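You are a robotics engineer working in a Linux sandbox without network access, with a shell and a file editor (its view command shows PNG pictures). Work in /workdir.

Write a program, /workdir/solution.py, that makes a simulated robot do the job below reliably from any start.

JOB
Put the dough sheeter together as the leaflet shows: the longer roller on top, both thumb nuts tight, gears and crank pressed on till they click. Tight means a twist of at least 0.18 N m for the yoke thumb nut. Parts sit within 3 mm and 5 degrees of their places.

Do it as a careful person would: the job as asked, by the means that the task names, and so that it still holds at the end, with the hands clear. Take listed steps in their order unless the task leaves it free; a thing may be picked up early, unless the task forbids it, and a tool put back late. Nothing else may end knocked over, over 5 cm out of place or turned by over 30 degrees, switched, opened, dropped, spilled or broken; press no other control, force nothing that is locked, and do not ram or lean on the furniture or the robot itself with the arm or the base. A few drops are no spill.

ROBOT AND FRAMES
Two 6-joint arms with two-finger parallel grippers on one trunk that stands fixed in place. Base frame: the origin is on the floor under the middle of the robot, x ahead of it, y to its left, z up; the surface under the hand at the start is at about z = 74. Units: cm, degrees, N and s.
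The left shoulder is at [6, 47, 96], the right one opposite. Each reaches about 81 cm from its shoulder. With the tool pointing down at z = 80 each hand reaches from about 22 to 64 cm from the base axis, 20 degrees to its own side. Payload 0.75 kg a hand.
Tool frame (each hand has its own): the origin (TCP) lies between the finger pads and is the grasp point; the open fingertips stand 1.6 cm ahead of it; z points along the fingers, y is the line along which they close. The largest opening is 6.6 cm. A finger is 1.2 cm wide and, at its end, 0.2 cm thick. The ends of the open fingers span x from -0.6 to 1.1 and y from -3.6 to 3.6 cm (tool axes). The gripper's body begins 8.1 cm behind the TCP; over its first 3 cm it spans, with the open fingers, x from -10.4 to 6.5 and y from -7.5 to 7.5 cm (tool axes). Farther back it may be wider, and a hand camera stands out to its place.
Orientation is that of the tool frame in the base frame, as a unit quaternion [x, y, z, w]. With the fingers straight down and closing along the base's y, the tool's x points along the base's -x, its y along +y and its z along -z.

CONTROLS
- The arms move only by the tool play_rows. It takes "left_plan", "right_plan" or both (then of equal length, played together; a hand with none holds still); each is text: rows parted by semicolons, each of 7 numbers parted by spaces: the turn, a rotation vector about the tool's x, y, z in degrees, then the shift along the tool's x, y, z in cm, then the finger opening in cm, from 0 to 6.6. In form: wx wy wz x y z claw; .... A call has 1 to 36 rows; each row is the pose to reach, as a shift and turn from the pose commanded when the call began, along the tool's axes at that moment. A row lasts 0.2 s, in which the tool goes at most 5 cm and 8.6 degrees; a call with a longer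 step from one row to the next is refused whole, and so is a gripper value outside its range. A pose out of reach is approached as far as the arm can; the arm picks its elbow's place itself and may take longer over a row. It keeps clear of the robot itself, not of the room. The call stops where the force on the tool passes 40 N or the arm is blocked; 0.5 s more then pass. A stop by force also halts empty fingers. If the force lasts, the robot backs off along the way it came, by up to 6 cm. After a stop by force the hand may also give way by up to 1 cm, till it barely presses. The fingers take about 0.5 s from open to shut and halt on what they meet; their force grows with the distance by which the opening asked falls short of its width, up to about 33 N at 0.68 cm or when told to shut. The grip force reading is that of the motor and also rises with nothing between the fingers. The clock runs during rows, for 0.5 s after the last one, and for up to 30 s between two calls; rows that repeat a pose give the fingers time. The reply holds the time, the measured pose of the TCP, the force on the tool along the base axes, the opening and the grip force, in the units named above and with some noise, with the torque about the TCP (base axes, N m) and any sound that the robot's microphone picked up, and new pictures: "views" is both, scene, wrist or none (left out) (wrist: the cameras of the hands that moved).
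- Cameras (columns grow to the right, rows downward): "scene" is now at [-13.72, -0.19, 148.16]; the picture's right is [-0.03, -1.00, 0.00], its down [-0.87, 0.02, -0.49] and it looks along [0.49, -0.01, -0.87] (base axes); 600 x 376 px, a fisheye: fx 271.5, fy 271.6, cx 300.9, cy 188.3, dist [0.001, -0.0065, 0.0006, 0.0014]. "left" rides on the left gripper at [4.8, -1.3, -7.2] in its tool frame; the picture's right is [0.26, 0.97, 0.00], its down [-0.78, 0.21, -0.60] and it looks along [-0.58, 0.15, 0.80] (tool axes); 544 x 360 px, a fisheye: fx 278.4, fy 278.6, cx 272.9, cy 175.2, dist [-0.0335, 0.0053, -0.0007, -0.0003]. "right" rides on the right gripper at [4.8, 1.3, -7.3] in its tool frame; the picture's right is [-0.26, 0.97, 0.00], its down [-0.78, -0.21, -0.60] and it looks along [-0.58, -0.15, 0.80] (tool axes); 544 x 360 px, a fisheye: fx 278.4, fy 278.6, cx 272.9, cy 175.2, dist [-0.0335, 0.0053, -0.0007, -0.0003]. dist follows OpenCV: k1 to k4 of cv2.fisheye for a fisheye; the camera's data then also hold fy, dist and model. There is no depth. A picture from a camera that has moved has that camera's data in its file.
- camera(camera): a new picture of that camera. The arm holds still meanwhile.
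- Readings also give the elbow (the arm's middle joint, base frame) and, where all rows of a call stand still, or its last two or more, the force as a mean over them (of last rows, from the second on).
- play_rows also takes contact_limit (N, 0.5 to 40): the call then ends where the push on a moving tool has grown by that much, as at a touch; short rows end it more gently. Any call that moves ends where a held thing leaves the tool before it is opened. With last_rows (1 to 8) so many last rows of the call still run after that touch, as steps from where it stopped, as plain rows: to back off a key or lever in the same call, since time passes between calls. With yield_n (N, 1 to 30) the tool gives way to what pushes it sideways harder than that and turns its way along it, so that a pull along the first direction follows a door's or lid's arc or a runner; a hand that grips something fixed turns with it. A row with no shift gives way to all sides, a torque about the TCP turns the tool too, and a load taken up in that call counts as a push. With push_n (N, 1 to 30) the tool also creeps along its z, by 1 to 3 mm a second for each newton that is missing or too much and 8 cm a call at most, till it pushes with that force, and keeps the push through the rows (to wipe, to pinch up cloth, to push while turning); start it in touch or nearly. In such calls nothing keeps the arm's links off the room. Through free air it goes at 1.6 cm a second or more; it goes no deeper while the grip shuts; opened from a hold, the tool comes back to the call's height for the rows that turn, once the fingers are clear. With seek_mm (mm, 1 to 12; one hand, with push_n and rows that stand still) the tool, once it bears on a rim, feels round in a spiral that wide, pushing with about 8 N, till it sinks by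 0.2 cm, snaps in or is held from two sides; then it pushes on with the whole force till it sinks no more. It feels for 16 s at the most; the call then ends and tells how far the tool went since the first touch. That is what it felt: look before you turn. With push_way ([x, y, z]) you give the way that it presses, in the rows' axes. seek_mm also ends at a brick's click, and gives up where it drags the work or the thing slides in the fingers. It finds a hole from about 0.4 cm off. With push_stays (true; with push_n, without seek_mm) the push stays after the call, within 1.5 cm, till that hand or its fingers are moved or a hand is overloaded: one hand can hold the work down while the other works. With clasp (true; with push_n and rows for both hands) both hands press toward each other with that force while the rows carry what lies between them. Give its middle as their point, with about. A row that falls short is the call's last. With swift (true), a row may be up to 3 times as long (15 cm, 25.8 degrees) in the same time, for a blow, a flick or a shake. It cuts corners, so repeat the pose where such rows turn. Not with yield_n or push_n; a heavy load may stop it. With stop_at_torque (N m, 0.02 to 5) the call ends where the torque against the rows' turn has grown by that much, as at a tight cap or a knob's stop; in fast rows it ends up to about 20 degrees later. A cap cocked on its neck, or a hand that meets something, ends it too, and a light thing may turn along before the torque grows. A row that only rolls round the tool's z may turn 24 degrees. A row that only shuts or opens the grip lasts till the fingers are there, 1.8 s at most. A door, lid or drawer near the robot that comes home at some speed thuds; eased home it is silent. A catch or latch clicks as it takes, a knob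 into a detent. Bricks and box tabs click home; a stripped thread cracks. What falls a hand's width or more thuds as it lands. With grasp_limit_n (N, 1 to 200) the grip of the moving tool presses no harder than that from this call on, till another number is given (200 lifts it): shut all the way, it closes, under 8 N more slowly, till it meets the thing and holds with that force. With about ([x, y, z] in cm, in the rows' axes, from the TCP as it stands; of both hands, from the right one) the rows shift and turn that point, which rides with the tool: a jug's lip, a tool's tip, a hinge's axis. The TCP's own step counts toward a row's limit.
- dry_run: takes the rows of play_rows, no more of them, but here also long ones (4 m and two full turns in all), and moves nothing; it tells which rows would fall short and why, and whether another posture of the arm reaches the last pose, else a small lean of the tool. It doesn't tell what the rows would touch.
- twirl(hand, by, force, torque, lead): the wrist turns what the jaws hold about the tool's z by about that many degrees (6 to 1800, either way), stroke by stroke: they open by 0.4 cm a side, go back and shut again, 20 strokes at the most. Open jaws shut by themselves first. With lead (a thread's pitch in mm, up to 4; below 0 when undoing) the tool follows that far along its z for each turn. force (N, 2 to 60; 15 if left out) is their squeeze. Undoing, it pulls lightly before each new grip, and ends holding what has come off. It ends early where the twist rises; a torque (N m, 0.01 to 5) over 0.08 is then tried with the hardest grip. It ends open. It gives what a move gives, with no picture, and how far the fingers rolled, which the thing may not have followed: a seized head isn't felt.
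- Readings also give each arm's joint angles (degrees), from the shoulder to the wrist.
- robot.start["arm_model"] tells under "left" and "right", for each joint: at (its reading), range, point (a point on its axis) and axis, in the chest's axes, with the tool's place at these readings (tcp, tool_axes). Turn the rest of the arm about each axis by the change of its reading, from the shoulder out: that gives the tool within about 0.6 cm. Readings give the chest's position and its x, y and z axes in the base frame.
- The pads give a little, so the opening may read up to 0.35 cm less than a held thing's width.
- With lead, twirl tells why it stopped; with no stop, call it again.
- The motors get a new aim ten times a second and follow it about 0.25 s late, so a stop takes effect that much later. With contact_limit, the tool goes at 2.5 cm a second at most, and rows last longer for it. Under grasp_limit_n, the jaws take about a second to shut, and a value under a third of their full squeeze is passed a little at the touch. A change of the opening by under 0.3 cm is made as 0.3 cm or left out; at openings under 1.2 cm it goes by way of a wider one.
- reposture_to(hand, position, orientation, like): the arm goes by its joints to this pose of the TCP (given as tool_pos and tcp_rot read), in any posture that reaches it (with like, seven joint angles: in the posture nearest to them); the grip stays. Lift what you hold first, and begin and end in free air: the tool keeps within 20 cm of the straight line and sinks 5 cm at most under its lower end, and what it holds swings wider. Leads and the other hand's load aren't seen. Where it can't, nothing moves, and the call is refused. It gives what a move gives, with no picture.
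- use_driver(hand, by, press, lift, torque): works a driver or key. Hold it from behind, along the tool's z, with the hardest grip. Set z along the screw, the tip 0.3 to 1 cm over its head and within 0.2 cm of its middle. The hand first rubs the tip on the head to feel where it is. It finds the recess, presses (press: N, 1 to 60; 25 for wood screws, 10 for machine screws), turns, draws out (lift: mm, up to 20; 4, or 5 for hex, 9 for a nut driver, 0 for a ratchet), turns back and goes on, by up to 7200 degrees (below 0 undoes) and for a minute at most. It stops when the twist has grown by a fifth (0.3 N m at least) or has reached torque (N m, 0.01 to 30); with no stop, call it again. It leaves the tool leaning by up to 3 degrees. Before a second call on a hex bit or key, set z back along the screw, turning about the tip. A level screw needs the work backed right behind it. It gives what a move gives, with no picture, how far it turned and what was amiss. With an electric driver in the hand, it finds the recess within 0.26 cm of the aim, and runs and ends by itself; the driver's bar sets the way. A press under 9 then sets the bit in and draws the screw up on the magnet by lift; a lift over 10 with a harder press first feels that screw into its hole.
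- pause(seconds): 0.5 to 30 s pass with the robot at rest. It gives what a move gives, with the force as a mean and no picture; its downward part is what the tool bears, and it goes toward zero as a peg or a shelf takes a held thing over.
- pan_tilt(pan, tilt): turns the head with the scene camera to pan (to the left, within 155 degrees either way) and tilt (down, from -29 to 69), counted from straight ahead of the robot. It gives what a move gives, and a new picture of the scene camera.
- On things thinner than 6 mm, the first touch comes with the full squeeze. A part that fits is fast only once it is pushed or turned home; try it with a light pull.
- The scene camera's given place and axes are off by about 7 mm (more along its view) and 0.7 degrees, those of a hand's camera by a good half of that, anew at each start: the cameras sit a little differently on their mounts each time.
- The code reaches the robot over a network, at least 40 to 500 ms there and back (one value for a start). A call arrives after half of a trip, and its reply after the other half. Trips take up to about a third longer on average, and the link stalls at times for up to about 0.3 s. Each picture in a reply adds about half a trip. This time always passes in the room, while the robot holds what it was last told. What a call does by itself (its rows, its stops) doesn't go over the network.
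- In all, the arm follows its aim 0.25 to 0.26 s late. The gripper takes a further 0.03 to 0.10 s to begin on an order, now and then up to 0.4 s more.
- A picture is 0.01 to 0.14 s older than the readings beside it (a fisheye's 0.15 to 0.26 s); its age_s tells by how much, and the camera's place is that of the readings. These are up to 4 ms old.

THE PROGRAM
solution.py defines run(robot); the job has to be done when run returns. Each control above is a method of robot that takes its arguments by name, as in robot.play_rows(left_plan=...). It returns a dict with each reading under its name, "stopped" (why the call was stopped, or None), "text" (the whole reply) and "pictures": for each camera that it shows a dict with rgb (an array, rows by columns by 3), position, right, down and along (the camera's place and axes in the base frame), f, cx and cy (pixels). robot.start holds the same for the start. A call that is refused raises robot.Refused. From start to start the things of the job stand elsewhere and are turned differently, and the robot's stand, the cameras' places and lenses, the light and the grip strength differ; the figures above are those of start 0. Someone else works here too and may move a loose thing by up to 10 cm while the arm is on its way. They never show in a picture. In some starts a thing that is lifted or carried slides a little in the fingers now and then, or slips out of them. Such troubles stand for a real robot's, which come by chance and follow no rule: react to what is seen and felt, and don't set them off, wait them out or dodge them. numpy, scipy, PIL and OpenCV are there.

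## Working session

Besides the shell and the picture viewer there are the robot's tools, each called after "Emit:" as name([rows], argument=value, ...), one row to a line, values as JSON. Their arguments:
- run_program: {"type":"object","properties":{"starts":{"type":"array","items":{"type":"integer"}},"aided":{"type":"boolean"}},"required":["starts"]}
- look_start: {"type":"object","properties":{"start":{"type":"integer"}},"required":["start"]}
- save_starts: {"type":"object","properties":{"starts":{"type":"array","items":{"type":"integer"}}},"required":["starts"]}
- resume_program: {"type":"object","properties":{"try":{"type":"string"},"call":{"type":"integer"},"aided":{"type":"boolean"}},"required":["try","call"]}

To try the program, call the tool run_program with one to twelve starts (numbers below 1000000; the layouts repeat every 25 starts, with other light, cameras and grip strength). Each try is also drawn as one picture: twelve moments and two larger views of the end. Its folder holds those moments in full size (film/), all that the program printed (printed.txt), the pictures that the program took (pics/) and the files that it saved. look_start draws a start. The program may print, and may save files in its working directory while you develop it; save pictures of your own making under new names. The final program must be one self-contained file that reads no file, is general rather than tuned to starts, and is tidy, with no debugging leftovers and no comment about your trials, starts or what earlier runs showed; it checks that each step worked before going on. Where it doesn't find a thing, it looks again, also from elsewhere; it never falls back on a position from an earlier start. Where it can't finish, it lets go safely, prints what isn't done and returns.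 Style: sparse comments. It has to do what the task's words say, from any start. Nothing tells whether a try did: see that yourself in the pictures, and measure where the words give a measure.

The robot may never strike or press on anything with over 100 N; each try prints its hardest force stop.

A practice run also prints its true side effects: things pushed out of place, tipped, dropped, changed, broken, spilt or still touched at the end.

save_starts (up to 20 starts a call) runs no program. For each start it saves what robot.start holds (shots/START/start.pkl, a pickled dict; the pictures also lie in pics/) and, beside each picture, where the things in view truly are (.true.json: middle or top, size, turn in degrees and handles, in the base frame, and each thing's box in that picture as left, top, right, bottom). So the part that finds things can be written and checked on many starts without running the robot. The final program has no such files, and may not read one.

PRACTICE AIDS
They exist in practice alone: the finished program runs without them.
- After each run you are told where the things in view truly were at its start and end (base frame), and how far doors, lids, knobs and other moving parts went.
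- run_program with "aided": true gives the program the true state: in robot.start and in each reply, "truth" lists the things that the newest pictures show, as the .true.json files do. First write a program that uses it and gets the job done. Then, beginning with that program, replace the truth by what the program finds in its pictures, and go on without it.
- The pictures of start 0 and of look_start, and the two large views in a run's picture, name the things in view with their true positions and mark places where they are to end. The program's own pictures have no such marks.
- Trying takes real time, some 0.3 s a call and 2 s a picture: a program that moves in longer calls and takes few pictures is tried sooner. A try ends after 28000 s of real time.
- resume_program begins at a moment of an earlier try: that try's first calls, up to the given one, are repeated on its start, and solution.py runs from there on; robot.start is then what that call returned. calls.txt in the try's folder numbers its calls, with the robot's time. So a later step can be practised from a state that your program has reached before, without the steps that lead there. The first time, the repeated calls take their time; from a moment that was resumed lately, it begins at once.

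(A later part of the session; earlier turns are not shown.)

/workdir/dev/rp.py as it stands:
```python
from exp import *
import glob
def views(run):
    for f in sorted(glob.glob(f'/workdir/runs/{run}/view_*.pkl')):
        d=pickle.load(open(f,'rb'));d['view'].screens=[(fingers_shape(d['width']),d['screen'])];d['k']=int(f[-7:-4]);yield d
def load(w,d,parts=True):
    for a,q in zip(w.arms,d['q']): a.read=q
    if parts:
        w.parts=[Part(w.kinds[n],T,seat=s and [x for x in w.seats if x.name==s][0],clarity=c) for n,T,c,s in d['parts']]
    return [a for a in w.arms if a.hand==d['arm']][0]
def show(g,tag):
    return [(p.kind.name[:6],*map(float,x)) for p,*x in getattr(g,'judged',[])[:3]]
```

```bash
cd /workdir && cat src/82_nuts.py; awk '/checkpoint s10/,/checkpoint s11/' runs/053_start154/log.txt | cut -c1-220 | tail -75;  awk '/checkpoint s11/,/checkpoint s12/' runs/053_start154/log.txt | cut -c1-220 | tail -6
```

```text
# ---------------------------------------------------------------- turning a nut

NUT_OPENING = 4.2
TIGHT = 0.28
STROKE_STEP = 4


def best_stroke(place, nut, home):
    """The arm that turns the nut fastest, and its tool poses round the stud, clockwise from above.

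    The fingertips stay well above the yoke, since the arm sinks a little as it turns.
    """
    obstacles, body = place.obstacles(but=[nut]), hand_body(NUT_OPENING)
    strokes = []
    for arm, tilt in itertools.product(place.arms, TILTS):
        tools = home @ spin(Z, -np.arange(0, 720, STROKE_STEP)) @ grip_poses(0.55 * Z, X, -Z, np.array([tilt]), 0.3)
        q, above = arm.chain.joints(tools), arm.chain.joints(shift(3 * Z) @ tools)
        good = np.maximum(posture_cost(arm, q), posture_cost(arm, above)) < 5
        good[1:] &= np.abs(np.diff(q, axis=0)).max(1) < 4 * STROKE_STEP
        good[good] = obstacles.gap(arm.chain, body, q[good], 0.3) > 0.15 if good.any() else []
        runs = [list(run) for ok, run in itertools.groupby(range(len(good)), good.__getitem__) if ok]
        run = max(runs, key=len, default=[])[:81 if tilt == 0 else 36]
        if len(run) > 10:
            seconds = 5 + 2 * travel(q[run][1:], q[run][:-1]).sum()
            strokes.append((seconds / len(run), arm, tools[run]))
    if not strokes:
        raise Setback('no hand can turn the thumb nut')
    return min(strokes, key=lambda stroke: stroke[0])[1:]


class Turning:
    """A hand at a nut. Angles count along its stroke."""

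    def __init__(self, arm, lowest):
        self.arm, self.lowest, self.tools = arm, lowest, lowest
        self.angles = STROKE_STEP * np.arange(len(lowest))

    def angle(self):
        middle = len(self.tools) // 2
        return self.angles[middle] - untwist(self.arm.tool @ inverse(self.tools[middle]))[5]

    def sweep(self, angle, speed, **options):
        """Turns at speed degrees a row. Tells whether something resisted."""
        steps = np.linspace(self.angle(), angle, int(abs(angle - self.angle()) / STROKE_STEP) + 2)[1:]
        path = np.column_stack([np.interp(steps, self.angles, q) for q in self.arm.chain.joints(self.tools).T])
        try:
            self.arm.follow(path, speed / 2.1, **options)
        except Stopped as stop:
            say('  ', stop)  # dbg
            return True
        return False

    def grip(self, height):
        arm = self.arm
        self.tools = shift(0.7 * np.clip(height, 0, THREAD) * Z) @ self.lowest
        if norm((arm.tool - self.tools[0])[:3, 3]) > 0.8:
            arm.slide(self.tools[0], pace=1.2)
        arm.settle(self.tools[0], [0.16, 0.16, 0.14, 1.2, 1.2, 8], tries=3)
        say('  at', err(arm, self.tools[0]))  # dbg
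        arm.grip(0)

    def release(self):
        """Opens and goes back; fingers that have slipped off the nut rise first."""
        arm = self.arm
        if arm.width < 2.2:
            arm.slide(shift(1.5 * Z) @ arm.tool)
            self.tools = shift(1.5 * Z) @ self.lowest
        arm.grip(NUT_OPENING)
        if self.sweep(0, 8, stop_at_torque=0.2):
            arm.slide(shift(1.5 * Z) @ arm.tool)

    def run_down(self, height):
        """One stroke. Returns how far it turned, and whether the nut resisted."""
        self.grip(height)
        resisted = self.arm.width > 2.2 and self.sweep(self.angles[-1], 6.5, stop_at_torque=0.12)
        turned, resisted = self.angle(), resisted or self.arm.reading('ft_torque')[2] > 0.2
        say('  turned', turned, self.arm.width, self.arm.reading('ft_torque'), self.arm.reading('wrist_force'), err(self.arm, self.tools[0])[:3], self.arm.reply['t'])  # dbg
        self.release()
        return turned, resisted

    def twist_home(self):
        """Turns on in small steps. Returns the greatest twist that the nut took."""
        self.grip(0)
        twists = []
        for angle in np.arange(6, 37, 6):
            if self.arm.width < 2.2 or self.sweep(angle, 2) or min(twists[-2:], default=0) > TIGHT:
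                break
            twists.append(self.arm.reading('ft_torque')[2])
            say('  twist', angle, self.angle(), self.arm.reading('ft_torque'), self.arm.reading('wrist_force'), self.arm.width)  # dbg
        self.release()
        return max(twists, default=0)
  feel 1.2 left 0.6 [-0.01  0.02  0.6   0.18 -0.01  0.04] [-2.  -2.4 10.3]
  feel 1.2 left 0.6 [-0.01  0.02  0.6   0.18 -0.01  0.04] [-2.  -2.4 10.3]
  feel 1.2 left 0.6 [-0.01  0.02  0.6   0.18 -0.01  0.04] [-2.  -2.4 10.3]
  feel 1.2 left 0.6 [-0.01  0.02  0.6   0.18 -0.01  0.04] [-2.  -2.4 10.3]
  down 0.6 [-0.01  0.02  0.6   0.18 -0.01  0.04] [-2.  -2.4 10.3]
  [view 123 seated]
  frame [ 0.03 -0.    0.02 -0.04  0.03  0.04] q 0.73 98.69
  seated 0.75 47.35 0.93 short 0.73
tighten left [ 0.38  0.03 -0.92] 100
  [view 124 seated]
  frame [ 0.11 -0.2   0.03 -0.06 -0.18 -0.08] q 0.69 75.57
  seated 0.69 66.01 0.93 short 0.71
  at [ 0.06  0.08  0.08 -0.17 -0.05 -0.25]
  turned 99.93 2.48 [-0.01 -0.18  0.05] [-4.   4.1  1. ] [0.02 0.02 0.09] 1380.1
  at [ 0.05  0.16 -0.05 -0.01 -0.07 -0.11]
  turned 99.72 2.5 [ 0.03 -0.12  0.06] [-3.8  4.7  0.3] [ 0.03  0.06 -0.05] 1391.2
  at [-0.03  0.11 -0.    0.12  0.04 -0.25]
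  turned 100.12 2.45 [ 0.02 -0.31  0.07] [-6.8  5.   0.1] [0.04 0.1  0.02] 1402.3
  at [ 0.14 -0.12 -0.12 -0.22 -0.48 -0.21]
  turned 100.06 2.39 [ 0.04 -0.29  0.07] [-3.8  2.5 -0.2] [ 0.02  0.   -0.12] 1416.0
  at [-0.    0.1  -0.03  0.17 -0.14 -0.2 ]
  turned 99.82 2.38 [ 0.02 -0.09  0.07] [-5.4  4.6  1. ] [ 0.04  0.15 -0.02] 1428.3
  at [ 0.05  0.11  0.    0.14 -0.08  0.04]
  turned 100.09 2.39 [ 0.04 -0.1   0.06] [-6.8  6.6 -0.3] [0.05 0.1  0.02] 1441.1
  at [-0.03  0.11  0.07 -0.03 -0.2  -0.16]
  turned 99.86 2.39 [ 0.02 -0.12  0.05] [-4.8  3.7 -0.8] [0.03 0.08 0.1 ] 1453.4
  at [ 0.01  0.11 -0.03 -0.02 -0.08 -0.09]
  turned 99.94 2.39 [-0.03 -0.14  0.06] [-5.   5.7  0.5] [0.05 0.15 0.01] 1465.4
  at [ 0.05  0.16  0.01  0.26 -0.16 -0.09]
  turned 99.88 2.39 [ 0.02 -0.07  0.06] [-5.8  4.   0.3] [0.05 0.14 0.04] 1476.9
  at [ 0.11 -0.09 -0.12 -0.24 -0.22 -0.56]
  turned 99.85 2.46 [-0.06 -0.15  0.08] [-2.7  1.5  0.1] [ 0.   -0.02 -0.1 ] 1491.0
  at [ 0.05  0.14 -0.05  0.38 -0.09 -0.23]
  turned 100.26 2.48 [-0.03 -0.29  0.08] [-5.7  4.5 -0.4] [ 0.05  0.12 -0.04] 1504.6
  at [ 0.04  0.14 -0.    0.24  0.02 -0.32]
  turned 99.83 2.48 [-0.02 -0.13  0.06] [-5.1  4.   0.6] [0.05 0.13 0.05] 1516.6
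  at [ 0.01  0.14  0.01  0.03 -0.15 -0.04]
  turned 100.26 2.48 [-0.04 -0.31  0.03] [-3.4  3.1 -0.6] [0.03 0.07 0.02] 1527.8
  at [-0.01  0.08  0.    0.34  0.1  -0.75]
  turned 99.99 2.39 [ 0.   -0.11  0.05] [-1.4  0.6  0.3] [0.01 0.01 0.02] 1543.1
  at [ 0.04  0.11 -0.03  0.11  0.46 -0.89]
  turned 100.03 2.38 [-0.01 -0.22  0.07] [-4.6  3.2  0. ] [ 0.04  0.14 -0.04] 1556.4
  at [-0.01  0.12 -0.13  0.5   0.12 -0.2 ]
   the left arm stopped: stopped in row 5 (left hand): the torque grew by the amount asked; the commanded pose is now the measured one
  turned 7.96 2.38 [-0.09 -0.01 -0.08] [-1.7  2.7 -0.3] [-0.19 -0.05 -0.14] 1566.6
  at [ 0.14 -0.24  0.58 -1.14 -0.7  -0.13]
  twist 6 5.75 [ 0.07 -0.06  0.04] [ 6.5 -8.8 -5.9] 2.4
  twist 12 11.65 [0.19 0.   0.09] [ 10.  -10.5  -3.4] 2.39
  twist 18 17.77 [ 0.08 -0.12  0.07] [ 4.8 -7.8 -4.9] 2.39
  twist 24 23.62 [ 0.14 -0.02  0.07] [  7.2 -10.1  -3.8] 2.39
  twist 30 29.42 [ 0.11 -0.09  0.04] [ 7.4 -9.6 -5.6] 2.39
  twist 36 35.53 [ 0.1  -0.05  0.02] [ 7.3 -9.1 -5.9] 2.39
  at [ 0.07 -0.09  0.44 -0.55 -0.36  0.41]
  turned 99.58 2.39 [ 0.   -0.16  0.1 ] [ -2.3   0.6 -11.2] [-0.   -0.02  0.27] 1599.7
  at [ 0.16 -0.14  0.44 -0.57 -0.55  0.17]
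  turned 99.67 2.38 [-0.1  -0.21  0.07] [ -3.1   0.3 -11. ] [-0.02 -0.15  0.4 ] 1616.8
  at [ 0.03 -0.09 -0.06 -0.57 -0.32  0.11]
  turned 99.51 2.39 [-0.05 -0.19  0.09] [ -1.7   0.2 -13.3] [ 0.02  0.08 -0.01] 1633.6
  at [ 0.02 -0.02  0.55 -0.63 -0.41  0.83]
  turned 99.9 2.36 [-0.08 -0.22  0.07] [-6.5  4.3 -9.8] [0.02 0.13 0.34] 1651.3
  at [-0.   -0.07  0.29 -0.38 -0.01  0.42]
  turned 99.65 2.39 [ 0.04 -0.18  0.04] [ -4.5   3.8 -11.1] [0.03 0.15 0.21] 1668.7
  at [ 0.02 -0.06  0.13 -0.08 -0.17  0.41]
   the left arm stopped: stopped in row 14 (left hand): the held thing left the tool; the commanded pose is now the measured one
  turned 74.34 0.0 [-0.1  -0.1  -0.04] [-2.   2.4 -1.7] [0.33 0.11 1.57] 1685.7
  at [-0.05 -0.05  0.03 -0.41 -0.17  0.2 ]
  twist 6 5.17 [0.22 0.07 0.19] [ 5.7 -9.5 -5.5] 2.47
  twist 12 11.69 [ 0.15 -0.01  0.01] [ 6.  -8.5 -6. ] 2.41
  twist 18 16.39 [0.15 0.14 0.25] [ 6.  -7.8 -5.1] 2.39
  twist 24 21.39 [0.1  0.07 0.42] [ 4.8 -8.5 -7.5] 2.42
  twist 30 27.63 [0.08 0.09 0.35] [ 6.5 -8.4 -5. ] 2.47
  [view 125 seated]
  frame [ 0.12 -0.21  0.02 -0.06 -0.17 -0.09] q 0.69 70.24
  seated 0.69 62.48 0.9 short 0.13
== checkpoint s11 after call 621
  twist 30 29.23 [-0.04  0.14  0.05] [  3.4   3.  -10.8] 2.45
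  twist 36 35.22 [ 0.03 -0.02  0.02] [-6.5 -4.5 -9.7] 2.4
  [view 151 seated]
  frame [ 0.03  0.   -0.   -0.03  0.02 -0.05] q 0.72 77.9
  seated 0.68 58.81 0.87 short 0.12
== checkpoint s12 after call 855
```

```bash
cd /workdir && for s in 137 138 139 140 141 142 143 144 145 146 147 154; do echo "$s: $(grep -c 'torque grew' runs/053_start$s/log.txt) stops, $(grep -c ' twist ' runs/053_start$s/log.txt) twists, $(grep -c ' turned ' runs/053_start$s/log.txt) strokes; $(grep '^tighten' runs/053_start$s/log.txt | tr '\n' ' ')"; done
```

```text
137: 4 stops, 2 twists, 16 strokes; tighten left [-0. -0. -1.] 320 tighten right [-0. -0. -1.] 320 
138: 2 stops, 6 twists, 33 strokes; tighten left [ 0.12  0.06 -0.99] 140 tighten right [-0.06  0.11 -0.99] 140 
139: 7 stops, 26 twists, 28 strokes; tighten left [ 0.  0. -1.] 320 tighten right [-0.08  0.1  -0.99] 140 
140: 3 stops, 8 twists, 15 strokes; tighten left [ 0. -0. -1.] 320 tighten right [ 0. -0. -1.] 320 
141: 2 stops, 13 twists, 23 strokes; tighten left [-0.  0. -1.] 320 tighten right [-0.15  0.21 -0.97] 140 
142: 6 stops, 12 twists, 19 strokes; tighten right [-0. -0. -1.] 320 tighten right [-0. -0. -1.] 320 
143: 2 stops, 6 twists, 35 strokes; tighten right [-0.12  0.36 -0.92] 120 tighten right [-0. -0. -1.] 320 
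144: 5 stops, 14 twists, 17 strokes; tighten right [-0.  0. -1.] 320 tighten right [-0.  0. -1.] 320 
145: 5 stops, 17 twists, 17 strokes; tighten left [-0.  0. -1.] 320 tighten right [-0.  0. -1.] 320 
146: 5 stops, 12 twists, 17 strokes; tighten right [-0.  0. -1.] 320 tighten right [-0.  0. -1.] 320 
147: 3 stops, 6 twists, 15 strokes; tighten left [ 0.  0. -1.] 320 tighten right [ 0.  0. -1.] 320 
154: 6 stops, 41 twists, 33 strokes; tighten left [ 0.38  0.03 -0.92] 100 tighten right [-0.  0. -1.] 320 
```

```bash
cd /workdir && cat src/40_arm.py
```

```text
# ---------------------------------------------------------------- the arms

OPEN = 6.6
PARKED = np.array([-5, -35, 122, 0, 80, 0.0])
# How far the joints give to weight (degrees per N m) and to friction (degrees, and more per N m).
SAG = np.array([0, 0.135, 0.15, 0.5, 0.3, 0])
STICK = np.array([0.13, 0.35, 0.25, 0.17, 0.2, 0.25])
STICK_LOADED = np.array([0, 0.05, 0.06, 0, 0, 0])
GIVE = np.array([0.97, 0.15, 0.2, 0.75, 0.5, 2])
SCATTER = np.array([0.05, 0.12, 0.15, 0.12, 0.12, 0.15])


class Stopped(Setback):
    pass


class Arm:
    """One arm. Its readings are off by constant joint offsets, which the calibration finds."""

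    def __init__(self, robot, hand, side):
        self.robot, self.hand, self.side = robot, hand, side
        self.nominal = Chain(side, shift(robot.start['chest position']) @ shift([6, -47 * side, 0]))
        self.chain = self.nominal
        self.offsets = np.zeros(6)
        axes = [[-0.2562 * side, 0.9666, 0], [-0.776, -0.2057 * side, -0.5962], [-0.5762, -0.1528 * side, 0.8029]]
        self.design_mount = self.mount = twist(untwist(rigid(np.transpose(axes), [4.84, 1.27 * side, -7.26])))
        self.opening, self.load = OPEN, 0.0
        self.learned = np.zeros((2, 6))
        self.finger_shapes, self.sounds = {}, []
        self.lens = View(robot.start['pictures'][hand])
        self.note(robot.start)
        self.aim, self.lost = None, True
        self.way_out = None

    def note(self, reply):
        """Takes in a reply; the joint angles are sharpened with the other rounded readings."""
        self.reply = reply
        self.sounds += re.findall(r'^heard: (.*)', reply.get('text', ''), re.M)
        q = np.delete(np.array(self.reading('joint angles'), float), 2)
        tool = self.nominal.tool(q)
        turn = Rotation.from_quat(self.reading('tcp_rot')) * Rotation.from_matrix(tool[:3, :3]).inv()
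        miss = np.r_[self.reading('tool_pos') - tool[:3, 3], turn.as_rotvec(degrees=True)]
        noise = np.repeat([0.012, 0.05], 3)
        A = self.nominal.jacobian(q) / noise[:, None]
        self.read = q + np.linalg.solve(A.T @ A + np.eye(6) / 0.035 ** 2, A.T @ (miss / noise))

    def reading(self, name):
        return np.array(self.reply[f'{self.hand}_{name}'])

    @property
    def q(self):
        return self.read + self.offsets

    @property
    def tool(self):
        return self.chain.tool(self.q)

    @property
    def width(self):
        return float(self.reading('width'))

    def fingers(self):
        gap = round(self.width, 2)
        if gap not in self.finger_shapes:
            self.finger_shapes = {gap: fingers_shape(gap)}
        return self.finger_shapes[gap]

    def look(self):
        picture = self.robot.camera(camera=self.hand)['pictures'][self.hand]
        return View(picture, self.tool @ self.mount, [(self.fingers(), self.tool)])

    def reposed(self, read, view):
        """An earlier picture, placed by the present calibration."""
        tool = self.chain.tool(read + self.offsets)
        view.pose, view.screens = tool @ self.mount, [(view.screens[0][0], tool)]
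        return view

    def lead(self, q, way):
        """How far the aim has to run ahead of joints that move one way (+1 or -1)."""
        torques = self.chain.weight_torques(q, self.load)
        return (way * (STICK + STICK_LOADED * np.abs(torques)) - SAG * torques
                + np.where(way > 0, self.learned[1], self.learned[0]))

    def slack_aim(self):
        """The aim that leaves the arm where it stands, with no pull on its friction."""
        return self.read + (self.lead(self.q, np.ones(6)) + self.lead(self.q, -np.ones(6))) / 2

    def resume(self):
        """Gives the arm a known aim, where it stands. It has to be in free air."""
        aim = self.slack_aim()
        T = self.nominal.tool(aim)
        self.note(self.robot.reposture_to(
            hand=self.hand, position=T[:3, 3].tolist(), like=np.insert(aim, 2, 0).tolist(),
            orientation=Rotation.from_matrix(T[:3, :3]).as_quat().tolist()))
        self.aim, self.lost = aim, False

    def send(self, steps, **options):
        """Plays poses relative to the present aim."""
        rows = ';'.join(' '.join(f'{v:.4f}' for v in (*d[3:], *d[:3], self.opening)) for d in untwist(steps))
        self.note(self.robot.play_rows(**{f'{self.hand}_plan': rows}, **options))
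        return self.reply['stopped'] or ('a pose is out of reach' if 'out of reach' in self.reply['text'] else None)

    def play(self, aims, **options):
        """Plays aims for the joints, with more rows between those that lie too far apart."""
        aims = np.vstack([self.aim, aims])
        T = self.nominal.tool(aims)
        d = untwist(inverse(T[:-1]) @ T[1:])
        turns = np.abs(np.diff(aims, axis=0))
        parts = np.where(turns[:, :5].any(1), np.maximum(norm(d[:, :3], axis=1) / 4.7, norm(d[:, 3:], axis=1) / 8.2), turns[:, 5] / 23)
        rows = np.vstack([np.linspace(a, b, int(n) + 2)[1:] for a, b, n in zip(aims, aims[1:], parts)])
        for batch in np.array_split(rows, -(-len(rows) // 36)):
            stopped = self.send(inverse(self.nominal.tool(self.aim)) @ self.nominal.tool(batch), **options)
            self.aim = self.read.copy() if stopped else batch[-1]
            if stopped:
                self.lost = True
                raise Stopped(f'the {self.hand} arm stopped: {stopped}')

    def follow(self, path, pace=3.5, rest=0, extra=0.0, **options):
        """Follows joint angles at pace (cm a row), with the aim led by what weight and friction take."""
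        path = np.vstack([self.q, path])
        T = self.chain.tool(path)
        d = untwist(inverse(T[:-1]) @ T[1:])
        cost = np.max([norm(d[:, :3], axis=1), norm(d[:, 3:], axis=1) / 2.1, np.abs(np.diff(path, axis=0)).max(1) / 3], 0)
        clock = np.r_[0, np.cumsum(cost / pace + 1e-9)]
        rows = int(clock[-1] + min(clock[-1], 1.5)) + 1
        speed = np.minimum(1, (np.minimum(np.arange(rows), np.arange(rows)[::-1]) + 1) / 2.5)
        times = np.r_[0, np.cumsum(speed)] / speed.sum() * clock[-1]
        path = np.column_stack([np.interp(times, clock, angles) for angles in path.T])
        leads = self.lead(path, 1), self.lead(path, -1)
        lead, anchor, way, aims = self.aim - self.read, path[0], np.zeros(6), []
        for k in range(1, len(path)):
            moves = np.abs(path[k] - anchor) > 0.03
            way = np.where(moves, np.sign(path[k] - anchor), way)
            anchor = np.where(moves, path[k], anchor)
            wanted = np.where(moves, np.where(way > 0, leads[0][k], leads[1][k]) + extra, lead)
            if k == 1 and np.abs(wanted - lead).max() > 0.5:
                aims.append(path[0] - self.offsets + lead + 0.75 * (wanted - lead))
            lead = wanted
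            aims.append(anchor - self.offsets + lead)
        self.play(aims + aims[-1:] * rest, **options)
        return way

    def learn(self, goal, way):
        miss = np.clip(goal - self.q, -0.5, 0.5)
        self.learned += 0.2 * miss * [way < 0, way > 0]

    def settle(self, goal, tolerance, axes=np.eye(3), point=TIP, tries=6):
        """Nudges joints until a point of the tool is within tolerance (shift and turn, along axes) of its goal."""
        extra = np.zeros((2, 6))
        for _ in range(tries):
            tool = self.tool
            turn = untwist(goal @ inverse(tool))[3:]
            miss = np.r_[(carry(goal, point) - carry(tool, point)) @ axes, turn @ axes] / tolerance
            if np.abs(miss).max() < 1:
                return True
            J = self.chain.jacobian(self.q)
            J = np.r_[axes.T @ (J[:3] + np.radians(np.cross(J[3:].T, tool[:3, :3] @ point)).T), axes.T @ J[3:]]
            J /= np.asarray(tolerance)[:, None]
            choices = []
            for used in lattice(*[[0, 1]] * 6)[1:]:
                A = J * used
                step = np.linalg.solve(A.T @ A + 0.3 * np.eye(6), A.T @ miss)
                step[np.abs(step) < 0.035] = 0
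                noise = ((J * SCATTER * (step != 0)) ** 2).sum()
                choices.append((((J @ step - miss) ** 2).sum() + 0.3 * noise + 1e3 * (not step.any()), step))
            step = min(choices, key=lambda choice: choice[0])[1]
            wanted = self.q + step
            way = self.follow([wanted], extra=np.where(step > 0, extra[1], extra[0]))
            extra += np.clip(wanted - self.q, -0.6, 0.6) * [way < 0, way > 0]
        return False

    def slide(self, goal, pace=1.5, **options):
        """Moves the tool straight to a pose."""
        path = self.chain.joints(glide(self.tool, goal))
        if slack(path).min() < -4 or np.abs(np.diff(np.vstack([self.q, path]), axis=0)).max() > 25:
            raise Setback(f'the {self.hand} arm cannot go straight there')
        return path[-1], self.follow(path, pace, **options)

    def back_out(self, pace=1.2):
        """Leaves a tight spot by the way that was noted on going in."""
        self.slide(self.way_out, pace, rest=2)
        if norm((self.tool - self.way_out)[:3, 3]) > 2.5:
            raise Setback(f'the {self.hand} hand is caught')
        self.way_out = None

    def push(self, force, at):
        """Presses from where the arm stands with a force (N, base axes) through a point. Returns the force felt.

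        A hard push ends as a blocked arm, but only after it has come to its full force.
        """
        J = self.chain.jacobian(self.q)
        moment = np.cross(at - self.tool[:3, 3], force) / 100
        try:
            self.play([self.slack_aim() + GIVE * (np.degrees(J[:3]).T @ force / 100 + J[3:].T @ moment)] * 4)
        except Stopped as stop:
            if 'left the tool' in str(stop):
                raise
            return force
        return -self.reading('mean force')

    def heard(self, *words):
        return any(word in sound for sound in self.sounds for word in words)

    def grip(self, opening, force=200):
        self.opening = float(np.clip(opening, 0, OPEN))
        if self.send(np.array([EYE]), grasp_limit_n=force):
            self.aim, self.lost = self.read.copy(), True
```

```bash
cd /workdir && awk '/checkpoint s10/,/checkpoint s12/' runs/053_start139/log.txt | grep "at \[\|turned\|twist\|stopped" | cut -c1-150 | tail -80
```

```text
  at [-0.04 -0.03  0.01 -0.02 -0.11  0.45]
   the left arm stopped: stopped in row 12 (left hand): the torque grew by the amount asked; the commanded pose is now the measured one
  turned 219.03 2.38 [ 0.05  0.08 -0.09] [ 2.2 -2.  -0.9] [-0.03 -0.43  0.28] 961.7
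  at [ 0.09 -0.06  0.1  -0.28 -0.11  0.62]
  twist 6 2.55 [-0.03  0.13  0.46] [ 8.2 -8.  -6.8] 2.41
  at [0.02 0.14 0.17 0.28 0.03 0.57]
  turned 139.66 2.49 [-0.01  0.11  0.03] [0.2 0.4 0.1] [ 0.12 -0.03  0.01] 1053.9
  at [ 0.14  0.01 -0.05 -0.22 -0.31  0.23]
  turned 139.62 2.49 [0.18 0.08 0.04] [-4.5 -5.  -0.3] [-0.1  -0.01 -0.02] 1067.7
  at [ 0.08 -0.05 -0.06 -0.12 -0.14  0.13]
  turned 139.43 2.44 [ 0.26 -0.01  0.06] [-6.  -8.1 -0.2] [-0.09  0.    0.02] 1086.2
  at [-0.02  0.13 -0.06  0.29  0.01  0.25]
  turned 139.78 2.38 [ 0.32 -0.05  0.04] [-5.  -7.8 -3. ] [ 0.08 -0.05 -0.12] 1102.1
  at [-0.02  0.04  0.08 -0.01 -0.14  0.07]
   the right arm stopped: stopped in row 5 (right hand): the torque grew by the amount asked; the commanded pose is now the measured one
  turned 11.13 2.38 [ 0.09  0.02 -0.05] [-2.3 -2.1 -2.5] [-0.02 -0.01  0.03] 1113.0
  at [-0.04  0.02 -0.06 -0.04  0.01  1.41]
  turned 139.22 2.38 [ 0.11 -0.12  0.06] [ -3.9  -6.5 -11.1] [-0.07 -0.02  0.05] 1126.0
  at [ 0.08  0.43  0.3   1.15 -0.34  0.43]
  turned 139.51 2.38 [ 0.26 -0.19  0.03] [ -2.5  -3.9 -11.7] [ 0.32 -0.12  0.25] 1144.0
  at [ 0.11  0.02  0.03  0.15 -0.12  0.87]
  turned 139.01 2.38 [ 0.18 -0.16  0.09] [ -4.4  -7.  -11.8] [ 0.03 -0.03  0.03] 1162.0
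  at [ 0.2   0.29  0.38  0.6  -0.69  0.82]
  turned 139.07 2.38 [ 0.2  -0.12  0.07] [-3.5 -5.8 -9.5] [ 0.16 -0.07  0.34] 1178.9
  at [ 0.17  0.04  0.31  0.18 -0.28  0.63]
   the right arm stopped: stopped in row 3 (right hand): the torque grew by the amount asked; the commanded pose is now the measured one
  turned -0.19 2.38 [ 0.09  0.   -0.04] [ 0.  -0.5 -1.4] [-0.06  0.05  0.13] 1192.0
  at [ 0.    0.15 -0.1   0.27 -0.11  0.27]
  twist 6 5.52 [-0.1   0.28  0.04] [ 6.9  8.2 -1.5] 2.38
  twist 12 11.04 [-0.05  0.09  0.06] [ 6.   9.4 -1. ] 2.38
  twist 18 17.06 [0.13 0.02 0.03] [ 6.8  6.9 -4.1] 2.38
  twist 24 23.33 [0.01 0.15 0.06] [ 7.7 10.  -3.2] 2.38
  twist 30 28.94 [0.08 0.05 0.04] [ 6.3  8.  -2.4] 2.38
  twist 36 35.29 [-0.1   0.28  0.04] [ 7.7  9.7 -1.5] 2.38
  at [-0.04  0.15  0.05  0.39 -0.    0.75]
  turned 139.5 2.38 [-0.09  0.13  0.02] [ 3.2  3.8 -4.5] [ 0.14 -0.06  0.05] 1219.1
  at [ 0.07  0.37  0.32  1.04 -0.55  0.91]
  turned 139.73 2.38 [ 0.17 -0.15  0.03] [-2.4 -4.7 -9.9] [ 0.27 -0.09  0.32] 1236.1
  at [-0.08  0.01  0.08 -0.09 -0.2   0.63]
  turned 139.09 2.38 [ 0.05 -0.02  0.04] [ -2.7  -4.4 -10.6] [-0.01 -0.04  0.09] 1255.3
  at [-0.01  0.21  0.31  0.8  -0.29  0.63]
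  turned 139.63 2.38 [ 0.2  -0.15  0.02] [-3.  -4.8 -9.9] [ 0.22 -0.07  0.28] 1273.2
  at [ 0.06  0.09  0.24  0.43 -0.42  0.76]
  turned 139.32 2.38 [ 0.24 -0.1   0.04] [-3.1 -5.2 -8.7] [ 0.08 -0.07  0.22] 1293.1
  at [ 0.09  0.31  0.26  0.75 -0.53  0.72]
   the right arm stopped: stopped in row 5 (right hand): the torque grew by the amount asked; the commanded pose is now the measured one
  turned 14.67 2.38 [ 0.03  0.12 -0.04] [-0.2 -1.7 -0.6] [-0.13  0.28  0.21] 1307.5
  at [ 0.26  0.23  0.2   0.72 -0.7   1.29]
  twist 6 4.65 [-0.05  0.02  0.04] [ 3.6  5.7 -8.8] 2.49
  twist 12 11.22 [-0.05  0.15  0.04] [ 6.4  6.9 -4.2] 2.49
  twist 18 17.19 [-0.13  0.24  0.04] [ 6.6  7.8 -3.6] 2.49
  twist 24 23.14 [-0.14  0.26  0.05] [ 6.5  5.8 -3.1] 2.49
  twist 30 29.1 [-0.1   0.23  0.07] [ 6.8  8.6 -3.8] 2.49
  twist 36 35.08 [-0.11  0.3   0.06] [ 6.6  6.4 -3.3] 2.49
  at [ 0.08  0.1   0.38  0.04 -0.35  1.31]
  turned 139.09 2.46 [ 0.2  -0.1   0.04] [-2.5 -4.6 -9.7] [ 0.03 -0.02  0.36] 1341.8
  at [-0.09 -0.03 -0.02 -0.08  0.05  0.93]
   the right arm stopped: stopped in row 3 (right hand): the torque grew by the amount asked; the commanded pose is now the measured one
  turned -0.62 2.46 [-0.01  0.09 -0.03] [-0.8 -1.7 -1.3] [-0.03  0.01  0.01] 1353.9
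  at [-0.09  0.09  0.17  0.4   0.04  0.77]
  twist 6 5.54 [-0.12  0.16  0.07] [ 7.7 10.1 -4.8] 2.46
  twist 12 10.85 [-0.02  0.05  0.05] [ 6.9  8.  -4.1] 2.46
  twist 18 17.31 [-0.13  0.18  0.05] [ 7.3  8.7 -4. ] 2.44
  twist 24 23.14 [0.   0.05 0.  ] [ 5.8  7.4 -4.8] 2.44
  twist 30 29.09 [-0.07  0.19  0.03] [ 6.6  8.3 -3.2] 2.44
  twist 36 35.45 [-0.07  0.22  0.02] [ 7.1  8.5 -4.7] 2.44
  at [ 0.11  0.03  0.25  0.4  -0.36  0.59]
   the right arm stopped: stopped in row 3 (right hand): the torque grew by the amount asked; the commanded pose is now the measured one
  turned 0.42 2.44 [ 0.08  0.03 -0.04] [-3.3 -3.  -5.4] [ 0.01 -0.05  0.24] 1382.1
  at [ 0.25  0.18  0.03  0.5  -0.55  0.46]
  twist 6 4.97 [0.02 0.06 0.03] [ 2.7  4.8 -8.2] 2.44
  twist 12 10.76 [0.01 0.07 0.07] [ 6.9  8.  -5.3] 2.41
  twist 18 17.01 [-0.16  0.15 -0.01] [ 6.4  7.3 -4.2] 2.41
  twist 24 22.73 [-0.01  0.05  0.03] [ 5.9  7.2 -5.1] 2.41
  twist 30 29.06 [-0.01  0.11  0.05] [ 6.3  8.6 -4.6] 2.41
  twist 36 34.96 [-0.02  0.13  0.07] [ 4.9  6.7 -7.2] 2.38
  at [ 0.12  0.01 -0.03  0.27 -0.32  1.25]
  turned 137.98 2.38 [0.08 0.02 0.24] [-6.6 -9.4 -6.8] [-0.17 -0.01  0.46] 1414.5
  at [ 0.19  0.31  0.5   0.81 -0.53  1.54]
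  twist 6 2.6 [-0.17  0.22  0.42] [ 6.   6.7 -1.6] 2.44
```

```bash
cd /workdir && cat src/71_survey.py src/70_cell.py
```

```text
# ---------------------------------------------------------------- looking over the table

CELL = 1.5
CELLS = lattice(np.arange(19.5, 105, CELL), np.arange(-90, 90.1, CELL), [TABLE]).reshape(-1, 121, 3)
HIDDEN_ROWS = 5


def best_place(view, image, places, on, off):
    """The one of many poses whose points on lie on high values of the image and whose points off on low ones."""
    scores = np.concatenate([view.lookup(image, view.pixels(carry(T, on))).mean(1)
                             - view.lookup(image, view.pixels(carry(T, off))).mean(1)
                             for T in np.array_split(places, len(places) // 2000 + 1)])
    return places[scores.argmax()] if scores.max() > 0.3 else None


def table_places(xs, ys):
    return products(shift(lattice(xs, ys, [TABLE])), spin(Z, np.arange(-30, 31, 4)))


def find_frame(view, shares, shape):
    on = np.vstack([lattice([-5.5, -4.7], np.linspace(-8, 8, 7), [1.2]), lattice([-5, -2, 1], [-9.3, 9.3], [1.2]),
                    lattice([-STUD, STUD], [-CHEEK, CHEEK], [3, 6, 9, 12, 14])])
    off = np.vstack([lattice([-7.5], np.linspace(-9, 9, 7), [0]), lattice([-5, -2, 1], [-11.5, 11.5], [0]),
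                     lattice([5, 8], [-4, 0, 4], [9.7])])
    T = best_place(view, shares['green'], table_places(np.arange(26, 70), np.arange(-30, 31)), on, off)
    return None if T is None else fit_edges([view], shape, T, [1, 1, 0, 0, 0, 5], reaches=(3, 2)).pose


def find_leaflet(view, shares):
    def border(grow):
        ys, zs = np.linspace(-21 - grow, 21 + grow, 12), np.linspace(-grow, 29.7 + grow, 9)
        return carry(BOARD, np.vstack([lattice([0], ys, zs[[0, -1]]), lattice([0], ys[[0, -1]], zs)]))

    T = best_place(view, cv2.GaussianBlur(shares['white'], (0, 0), 1.2), table_places(np.arange(45, 105), np.arange(-45, 46)),
                   np.vstack([border(-0.9), border(-3)]), border(1.8))
    return None if T is None else fit_edges([view], leaflet_shape(), T, [1, 1, 0, 0, 0, 5], T, reaches=(3, 2)).pose


class Survey(Workplace):
    """Keeps the list of parts true. For each cell of the table, doubt tells how much a look at it is worth."""

    def __init__(self, robot):
        super().__init__(robot)
        self.top = self.doubt = None
        self.times_shown, self.times_plain = np.zeros((2, len(CELLS)))
        self.patience, self.done, self.raked = 6, [], []

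    def head_view(self, pan=0, tilt=50):
        return View(self.robot.pan_tilt(pan=pan, tilt=tilt)['pictures']['scene'])

    def get_bearings(self, view):
        """Finds frame, leaflet and table top with the head's camera. Tells whether it has."""
        middle = (CELLS[..., 0] > 26) & (CELLS[..., 0] < 62) & (np.abs(CELLS[..., 1]) < 45)
        shares = colour_shares(view.rgb, paint(view.size, [view.pixels(CELLS[middle])]) > 0)
        frame, self.leaflet = find_frame(view, shares, self.frame_shape), find_leaflet(view, shares)
        if frame is None or self.leaflet is None:
            return False
        self.calibration = Calibration(self.arms, frame)
        plain = cv2.erode((view.lookup(shares['table'], view.pixels(CELLS)) > 0.5).astype(np.uint8), np.ones((3, 3)))
        labels = cv2.connectedComponents(plain)[1]
        cells = np.argwhere((np.bincount(labels[middle], minlength=labels.max() + 1) > 25)[labels] & (labels > 0))[:, ::-1]
        under_plate = cells[cells[:, 1] < HIDDEN_ROWS] * [1, 0]
        self.top = fatten(paint(plain.shape[::-1], [np.vstack([cells, under_plate])]), 1)
        self.doubt = self.top.astype(float)
        ys = CELLS[0, self.top.sum(0) > 20, 1]
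        self.flanks = np.array([ys.min(initial=-58) - 3, ys.max(initial=58) + 3])
        return True

    def set_up(self):
        """Finds the frame, calibrates both arms on it, and finds the parts."""
        for arm in self.arms:
            self.park(arm)
        if not any(self.get_bearings(self.head_view(*way)) for way in ((0, 50), (20, 45), (-20, 45), (0, 60))):
            raise Setback('the frame and the leaflet were not found')
        taken = []
        for arm in self.arms:
            taken += [(arm, *shot) for shot in self.calibrate(arm)]
            self.park(arm)
        views = [arm.reposed(read, view) for arm, read, view in taken]
        self.leaflet = fit_edges(views, leaflet_shape(), self.leaflet, [1.5, 1.5, 0, 0, 0, 3], self.leaflet,
                                 self.scenery(), (12, 8, 5, 3)).pose
        keep(self, 'cal')  # dbg
        for (arm, *_), view in zip(taken, views):
            self.observe(view, arm)
        self.look_for(self.kinds.values(), 20)

    def cell_values(self, grid, points):
        i = np.round((points[:, :2] - CELLS[0, 0, :2]) / CELL).astype(int)
        within = np.clip(i, 0, np.array(grid.shape) - 1)
        return grid[tuple(within.T)] * (i == within).all(1)

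    def loose(self, kind=None):
        return [part for part in self.standing() if not part.seat and kind in (None, part.kind)]

    def missing(self, kind):
        return max(1, sum(seat.kind is kind for seat in self.seats)) - sum(part.kind is kind and part.certain for part in self.parts)

    def complete(self):
        return not any(self.missing(kind) > 0 for kind in self.kinds.values())

    def suspicion(self):
        """The doubt, but for the cells that known things stand on."""
        return self.doubt * (self.obstacles(table=False).nearest(CELLS + 0.3 * Z) > 0.6)

    def blinds(self, arm):
        """What hides the table from an arm's camera, or from the head's."""
        fixed = [b.at(part.pose) for part in self.parts if part.seat for b in part.kind.bulk]
        return Obstacles(self.furniture()[1:] + fixed + [b for other in self.arms if other is not arm for b in arm_bulk(other)])

    def glance(self, view, arm=None):
        """Reads a picture of the table, and clears the cells that it shows bare."""
        pixels = lattice(np.arange(1.5, view.size[0], 4), np.arange(1.5, view.size[1], 4))
        points = view.on_level(pixels, TABLE)
        free = view.inside(pixels) & self.cell_values(self.top, points)
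        view.screens += [(part.kind.shape, holder.tool @ part.grasp) for holder, part in self.held.items()]
        free[free] = ~self.blinds(arm).hides(view.eye, points[free], 0.2 if arm else 1.2) & ~view.hidden(points[free], grow=0.1)
        if free.sum() < 100:
            return None
        free = np.kron(free.reshape(-1, view.size[1] // 4).T, np.ones((4, 4), bool))
        glance = Glance(view, ~fatten(~free, 1), self.scenery(self.loose()))
        plain = cv2.blur(glance.shares['table'], (3, 3)) > 0.6
        shown = glance.shown(CELLS) & (norm(CELLS - view.eye, axis=2) < (60 if arm else 200))
        marks = fatten(~plain & glance.top, 3)
        odd = shown & np.any([view.lookup(marks, view.pixels(CELLS + height * Z)) for height in (0, 3.5)], 0)
        self.doubt[shown & ~odd] = 0
        self.doubt[odd & (norm(CELLS - view.eye, axis=2) < 35)] *= 0.5
        self.trim_top(shown, view.lookup(plain, view.pixels(CELLS)))
        return glance

    def trim_top(self, shown, plain):
        """Strikes the nearest rows of cells, which the head's camera cannot see, if they prove to lie off the table."""
        self.times_shown += shown.sum(1)
        self.times_plain += (shown & plain).sum(1)
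        off = np.flatnonzero((self.times_shown - 5 * self.times_plain)[:HIDDEN_ROWS] > 40)
        self.top[off], self.doubt[off] = 0, 0

    def inland(self, cells):
        """What lies so many cells within the rim of the table as it has been seen."""
        return ~fatten(~self.top | (self.times_plain < 10)[:, None], cells)

    def forget(self, part):
        """Strikes a part that is not where it was, and casts doubt on the table round there."""
        self.parts.remove(part)
        self.doubt = np.maximum(self.doubt, self.top * (0.15 + np.exp(-norm((CELLS - part.centre)[..., :2], axis=2) ** 2 / 250)))

    def enter(self, found):
        """Adds a part, in the place of a less clearly seen one that was taken for it or is one too many."""
        rivals = [part for part in self.loose() if part.kind.colour == found.kind.colour and norm(part.centre - found.centre) < 2.5]
        if not rivals and self.missing(found.kind) < 1:
            rivals = sorted(self.loose(found.kind), key=lambda part: part.clarity)[:1]
            if not rivals:
                return
        if all(rival.clarity < found.clarity for rival in rivals):
            self.parts = [part for part in self.parts if part not in rivals] + [found]

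    def lookalikes(self, kind):
        return [other for other in self.kinds.values() if other is kind or other.colour == kind.colour != 'wood']

    def review(self, glance, part, decisive):
        """Finds a known part anew. A decisive picture overrules what was known. Returns the part as now known."""
        found = glance.find(glance.view.pixels(carry(part.pose, np.vstack(part.kind.painted).mean(0))), self.lookalikes(part.kind), part)
        spy(glance, part.kind.colour, glance.view.pixels(part.centre), found)  # dbg
        if found and (decisive or found.clarity > part.clarity or not part.certain):
            self.parts.remove(part)
            self.enter(found)
            return found
        if decisive:
            return self.forget(part)
        return part

    def observe(self, view, arm, target=None):
        """Checks the loose parts against a hand's picture, and looks for parts in what they leave unexplained.

        Returns the target as the picture has it, if it is there.
        """
        log_view(self, view, arm, target, 'table')  # dbg
        glance = self.glance(view, arm)
        if glance is None:
            return None
        sure = []
        for part in sorted(self.loose(), key=lambda part: norm(part.centre - view.eye) + 9 * (part.kind.name == 'roller rest')):
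            clarity, agreement = glance.clarity(part), glance.agreement(part)[0]
            decisive = part is target or (clarity > 9 and agreement < 0.1 and angle_between(view.eye - part.centre, Z) < 55)
            if part not in self.parts:
                continue
            if clarity > 4 and agreement < -0.15:
                part = self.forget(part)
            elif decisive or 0.5 * clarity > part.clarity or (clarity > 4 and not part.certain):
                part = self.review(glance, part, decisive)
            if part:
                glance.account_for(part)
                sure += [part] * bool(clarity > 2)
        for name in ('lower roller', 'roller rest', 'crank', 'bottom bearing', 'middle bearing', 'top bearing', 'yoke', 'red gear'):
            kinds = self.lookalikes(self.kinds[name])
            for pixel in itertools.islice(glance.blobs(kinds[0].colour), 5):
                if any(self.missing(kind) > 0 or set(self.loose(kind)) - set(sure) for kind in kinds):
                    found = glance.find(pixel, kinds)
                    spy(glance, kinds[0].colour, pixel, found)  # dbg
                    if found:
                        self.enter(found)
                        glance.account_for(found)
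                        sure.append(found)
        for roller in glance.undecided + [part for part in self.loose() if part.kind.colour == 'steel']:
            line = Obstacles([rod(CELL, -13 * Z, 13 * Z).at(roller.pose)])
            self.doubt[line.nearest(CELLS + 2.5 * Z) < 0] = 0 if roller.certain and roller in self.parts else 3
        view.cache.clear()
        return next((part for part in sure if target and part in self.parts and target.matches(part)), None)

    def best_viewpoint(self):
        """The arm and posture whose camera would see most of the doubtful cells."""
        weights = self.suspicion().ravel() + 1e-4 * self.top.ravel()
        cells = CELLS.reshape(-1, 3)[self.rng.choice(len(weights), 3000, p=weights / weights.sum())] + Z
        targets = cells + self.rng.normal(0, 1, (3000, 3)) * np.linspace(0, 15, 3000)[:, None] * (X + Y)
        blinds, fingers, choices = Obstacles(self.bulk(table=False)), fingers_shape(OPEN), []
        for arm in [arm for arm in self.arms if arm not in self.held]:
            for q in self.viewpoints(arm, targets, (17, 32), lowest=42)[:120]:
                tool = arm.chain.tool(q)
                view = arm.lens.copy(tool @ arm.mount, None)
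                view.screens = [(fingers, tool)]
                away = norm(cells[:200] - view.eye, axis=1)
                near = view.inside(view.pixels(cells[:200]), 25) & (away < 42)
                seen = ~(blinds.hides(view.eye, cells[:200][near], 0.5) | view.hidden(cells[:200][near], grow=0.3))
                steep = (view.eye[2] - TABLE) / away[near]
                choices.append(((seen * steep * np.minimum(1, 26 / away[near])).sum() / (12 + travel(arm.q, q)), arm, q))
        return max(choices, key=lambda choice: choice[0], default=(0, None, None))[1:]

    def look_for(self, kinds, looks):
        """Looks round until all parts of these kinds are found. Tells whether they are."""
        for k in range(looks):
            if not any(self.missing(kind) > 0 for kind in kinds):
                return True
            if k % 5 == 0:
                self.glance(self.head_view())
            arm, q = self.best_viewpoint()
            if arm:
                self.go(arm, q, OPEN, margin=2.5)
                self.observe(arm.look(), arm)
            self.doubt *= np.where(self.doubt > 0.5, 0.85 if arm else 0.1, 1)
        return not any(self.missing(kind) > 0 for kind in kinds)


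# ---------------------------------------------------------------- the workplace

class Workplace:
    """The two arms, and what is known of the table they work at."""

    def __init__(self, robot):
        self.robot = robot
        self.arms = [Arm(robot, 'left', -1), Arm(robot, 'right', 1)]
        self.rng = np.random.default_rng(0)
        self.frame_shape = frame_shape()
        self.kinds = make_kinds()
        self.seats = make_seats(self.kinds)
        self.calibration = None
        self.leaflet = None
        self.flanks = np.array([-61.0, 61.0])
        self.parts = []
        self.held = {}
        self.mishaps = []

    @property
    def frame(self):
        return self.calibration.frame

    def other(self, arm):
        return self.arms[1 - self.arms.index(arm)]

    def furniture(self):
        """What never moves: the table, walls that may stand beside it, the robot's own stand, the frame and the leaflet."""
        bulk = [crate((-50, 150), (-150, 150), (0, TABLE)), crate((-30, 17.5), (-65, 65), (77, 83.4))]
        bulk += [crate((-50, 150), (y, 3 * y), (0, 200)) for y in self.flanks]
        bulk += [rod(9, carry(a.nominal.base, -13 * Z), carry(a.nominal.base, 4 * Z)) for a in self.arms]
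        if self.calibration is None:
            return bulk + [crate((20, 150), (-150, 150), (0, TABLE + 18))]
        return bulk + [b.at(self.frame) for b in frame_bulk()] + [b.at(self.leaflet) for b in leaflet_bulk()]

    def standing(self, but=()):
        return [part for part in self.parts if part not in but and part not in self.held.values()]

    def bulk(self, but=(), table=True):
        return self.furniture()[not table:] + [b.at(part.pose) for part in self.standing(but) for b in part.kind.bulk]

    def obstacles(self, but=(), table=True):
        return Obstacles(self.bulk(but, table))

    def traffic(self, arm, floor=TABLE + CLUTTER):
        """What a travelling arm keeps away from: also the other arm, and whatever may lie on the table."""
        return Obstacles(self.bulk() + [crate((18, 150), (-150, 150), (0, floor))] + arm_bulk(self.other(arm)))

    def scenery(self, but=()):
        return [(self.frame_shape, self.frame)] + [(part.kind.shape, part.pose) for part in self.standing(but)]

    def body(self, arm):
        part = self.held.get(arm)
        return Body(arm.width, carry(part.grasp, part.kind.outline)) if part else hand_body(round(arm.opening, 1))

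    def drop_risk(self, points):
        """How bad it is to carry a part there: worst across the frame, and bad close by it or behind it."""
        x, y, _ = np.moveaxis(carry(inverse(self.frame), points), -1, 0)
        return 0.7 * ((np.abs(x - 2) < 8) & (np.abs(y) < BARREL)) + 0.2 * ((np.abs(x - 5) < 13) & (np.abs(y) < 11))

    def move(self, arm, goal, margin=2.0, rest=0):
        """Takes the arm through free air to a posture."""
        if arm.lost:
            arm.resume()
        body = self.body(arm)
        lowest = carry(arm.chain.tool([arm.q, goal]), body.balls[..., :3].reshape(-1, 3))[..., 2].min()
        obstacles = self.traffic(arm, min(TABLE + CLUTTER, lowest - 1))
        toll = self.drop_risk if arm in self.held else None
        path, gaps = find_route(arm.chain, body, arm.load, obstacles, arm.q, goal, margin, self.rng, toll)
        way = arm.follow(path, np.clip(1.2 * gaps, 1.2, 4.2), rest)
        arm.learn(goal, way)

    def park(self, arm):
        if np.abs(arm.q - PARKED)[:5].max() > 8:
            self.move(arm, np.r_[PARKED[:5], np.clip(arm.q[5], -100, 100)])

    def go(self, arm, goal, opening, margin=2.0):
        """Brings an empty hand to rest at a posture, with the other arm out of the way."""
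        self.park(self.other(arm))
        arm.opening = opening
        self.move(arm, goal, margin, rest=2)

    def viewpoints(self, arm, targets, distances, lowest=40, margin=2.5):
        """Random free postures whose camera looks at the targets from at least that many degrees above."""
        n = len(targets)
        camera = (shift(targets) @ spin(Z, self.rng.uniform(0, 360, n)) @ spin(Y, 180 - self.rng.uniform(0, 90 - lowest, n))
                  @ spin(Z, self.rng.uniform(0, 360, n)) @ shift(-self.rng.uniform(*distances, (n, 1)) * Z))
        q = arm.chain.joints(camera @ spin(X, -8) @ inverse(arm.mount))
        q = q[(slack(q) > 8) & (np.abs(q[:, 3]) < 100)][:300]
        return q[self.traffic(arm).gap(arm.chain, hand_body(OPEN), q, margin) >= margin] if len(q) else q

    def calibrate(self, arm):
        """Looks at the frame from many postures. Returns the pictures, with their readings."""
        taken = []
        for count in (7, 4, 4):
            targets = carry(self.frame, 8 * Z) + self.rng.normal(0, 1.5, (4000, 3))
            postures = self.viewpoints(arm, targets, (21, 30), lowest=25, margin=4.5)
            new = []
            for q in self.calibration.most_telling(arm, postures, count):
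                self.move(arm, q, margin=4.5, rest=2)
                new.append((arm.read, arm.look()))
            taken += new
            self.calibration.see_fingers(arm, [view for _, view in taken])
            for read, view in new:
                self.calibration.see_frame(arm, read, arm.reposed(read, view), self.frame_shape, wide=True)
                view.cache.clear()
            self.calibration.solve()
            if arm in self.calibration.mounts and self.calibration.agreeing(arm) >= 6:
                return taken
        raise Setback(f'the {arm.hand} arm could not be calibrated')
```

```bash
cd /workdir/dev && cat > /tmp/e.py <<'E'
import pickle,glob,numpy as np
from exp import *
last=None
for f in sorted(glob.glob('/workdir/runs/053_start154/view_*.pkl')):
    d=pickle.load(open(f,'rb'))
    n=[(np.round(p[1][:2,3],1).tolist(),round(float(p[2]),1)) for p in d['parts'] if p[0]=='thumb nut' and not p[3]]
    if n!=last or d['n']>620 and d['n']<682: print(f[-7:-4],d['n'],d['tag'],d['arm'],n, np.round(d['view'].eye))
    last=n
E
PYTHONPATH=. python /tmp/e.py; cat v8.py
```

```text
from rp import *
import lib
# python v8.py run x,y,z colour kmin kmax : views that show a point, with what the recogniser made of them
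run=sys.argv[1];P=np.array(eval(sys.argv[2]),float);colour=sys.argv[3];k0,k1=int(sys.argv[4]),int(sys.argv[5])
w=resume(f'{run}/ck_cal.pkl',None);ims=[]
def spy(g,c,pixel,found):
    if c==colour and norm(pixel-g.view.pixels(P))<25: print('  ',c,np.round(pixel),found and found.kind.name,show(g,''))
lib.spy=spy
for d in views(run):
    if not k0<=d['k']<=k1 or d['tag']!='table': continue
    arm=load(w,d);v=d['view'];t=w.parts[d['target']] if d['target'] is not None else None
    px=v.pixels(P)
    if not v.inside(px,10) or norm(P-v.eye)>50 or v.hidden(P[None])[0] or (P-v.eye)@v.pose[:3,2]<3: continue
    g=w.glance(v,arm)
    if g is None: continue
    print(d['k'],arm.hand,round(norm(P-v.eye)),[(p.kind.name,p.centre[:2].round()) for p in w.loose() if p.kind.colour==colour]);w.observe(v,arm,t)
    crop=lambda im:cv2.resize(cv2.getRectSubPix(im,(80,80),tuple(map(float,px))),(190,190))
    im=crop(v.rgb[...,::-1].copy());cv2.putText(im,str(d['k']),(4,16),0,.55,(255,0,0),2)
    ims.append(np.vstack([im,crop(np.uint8(255*np.dstack([g.shares[colour],g.shares['bare'],g.top*0.5])))]))
    if len(ims)==20: break
cv2.imwrite('../tmp/a.png',tile(ims,10))Traceback (most recent call last):
  File "/tmp/e.py", line 2, in <module>
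    from exp import *
  File "/workdir/dev/exp.py", line 1, in <module>
    from devtools import *
  File "/workdir/dev/devtools.py", line 3, in <module>
    from lib import *
  File "/workdir/dev/lib.py", line 12, in <module>
    import cv2
ModuleNotFoundError: No module named 'cv2'
```

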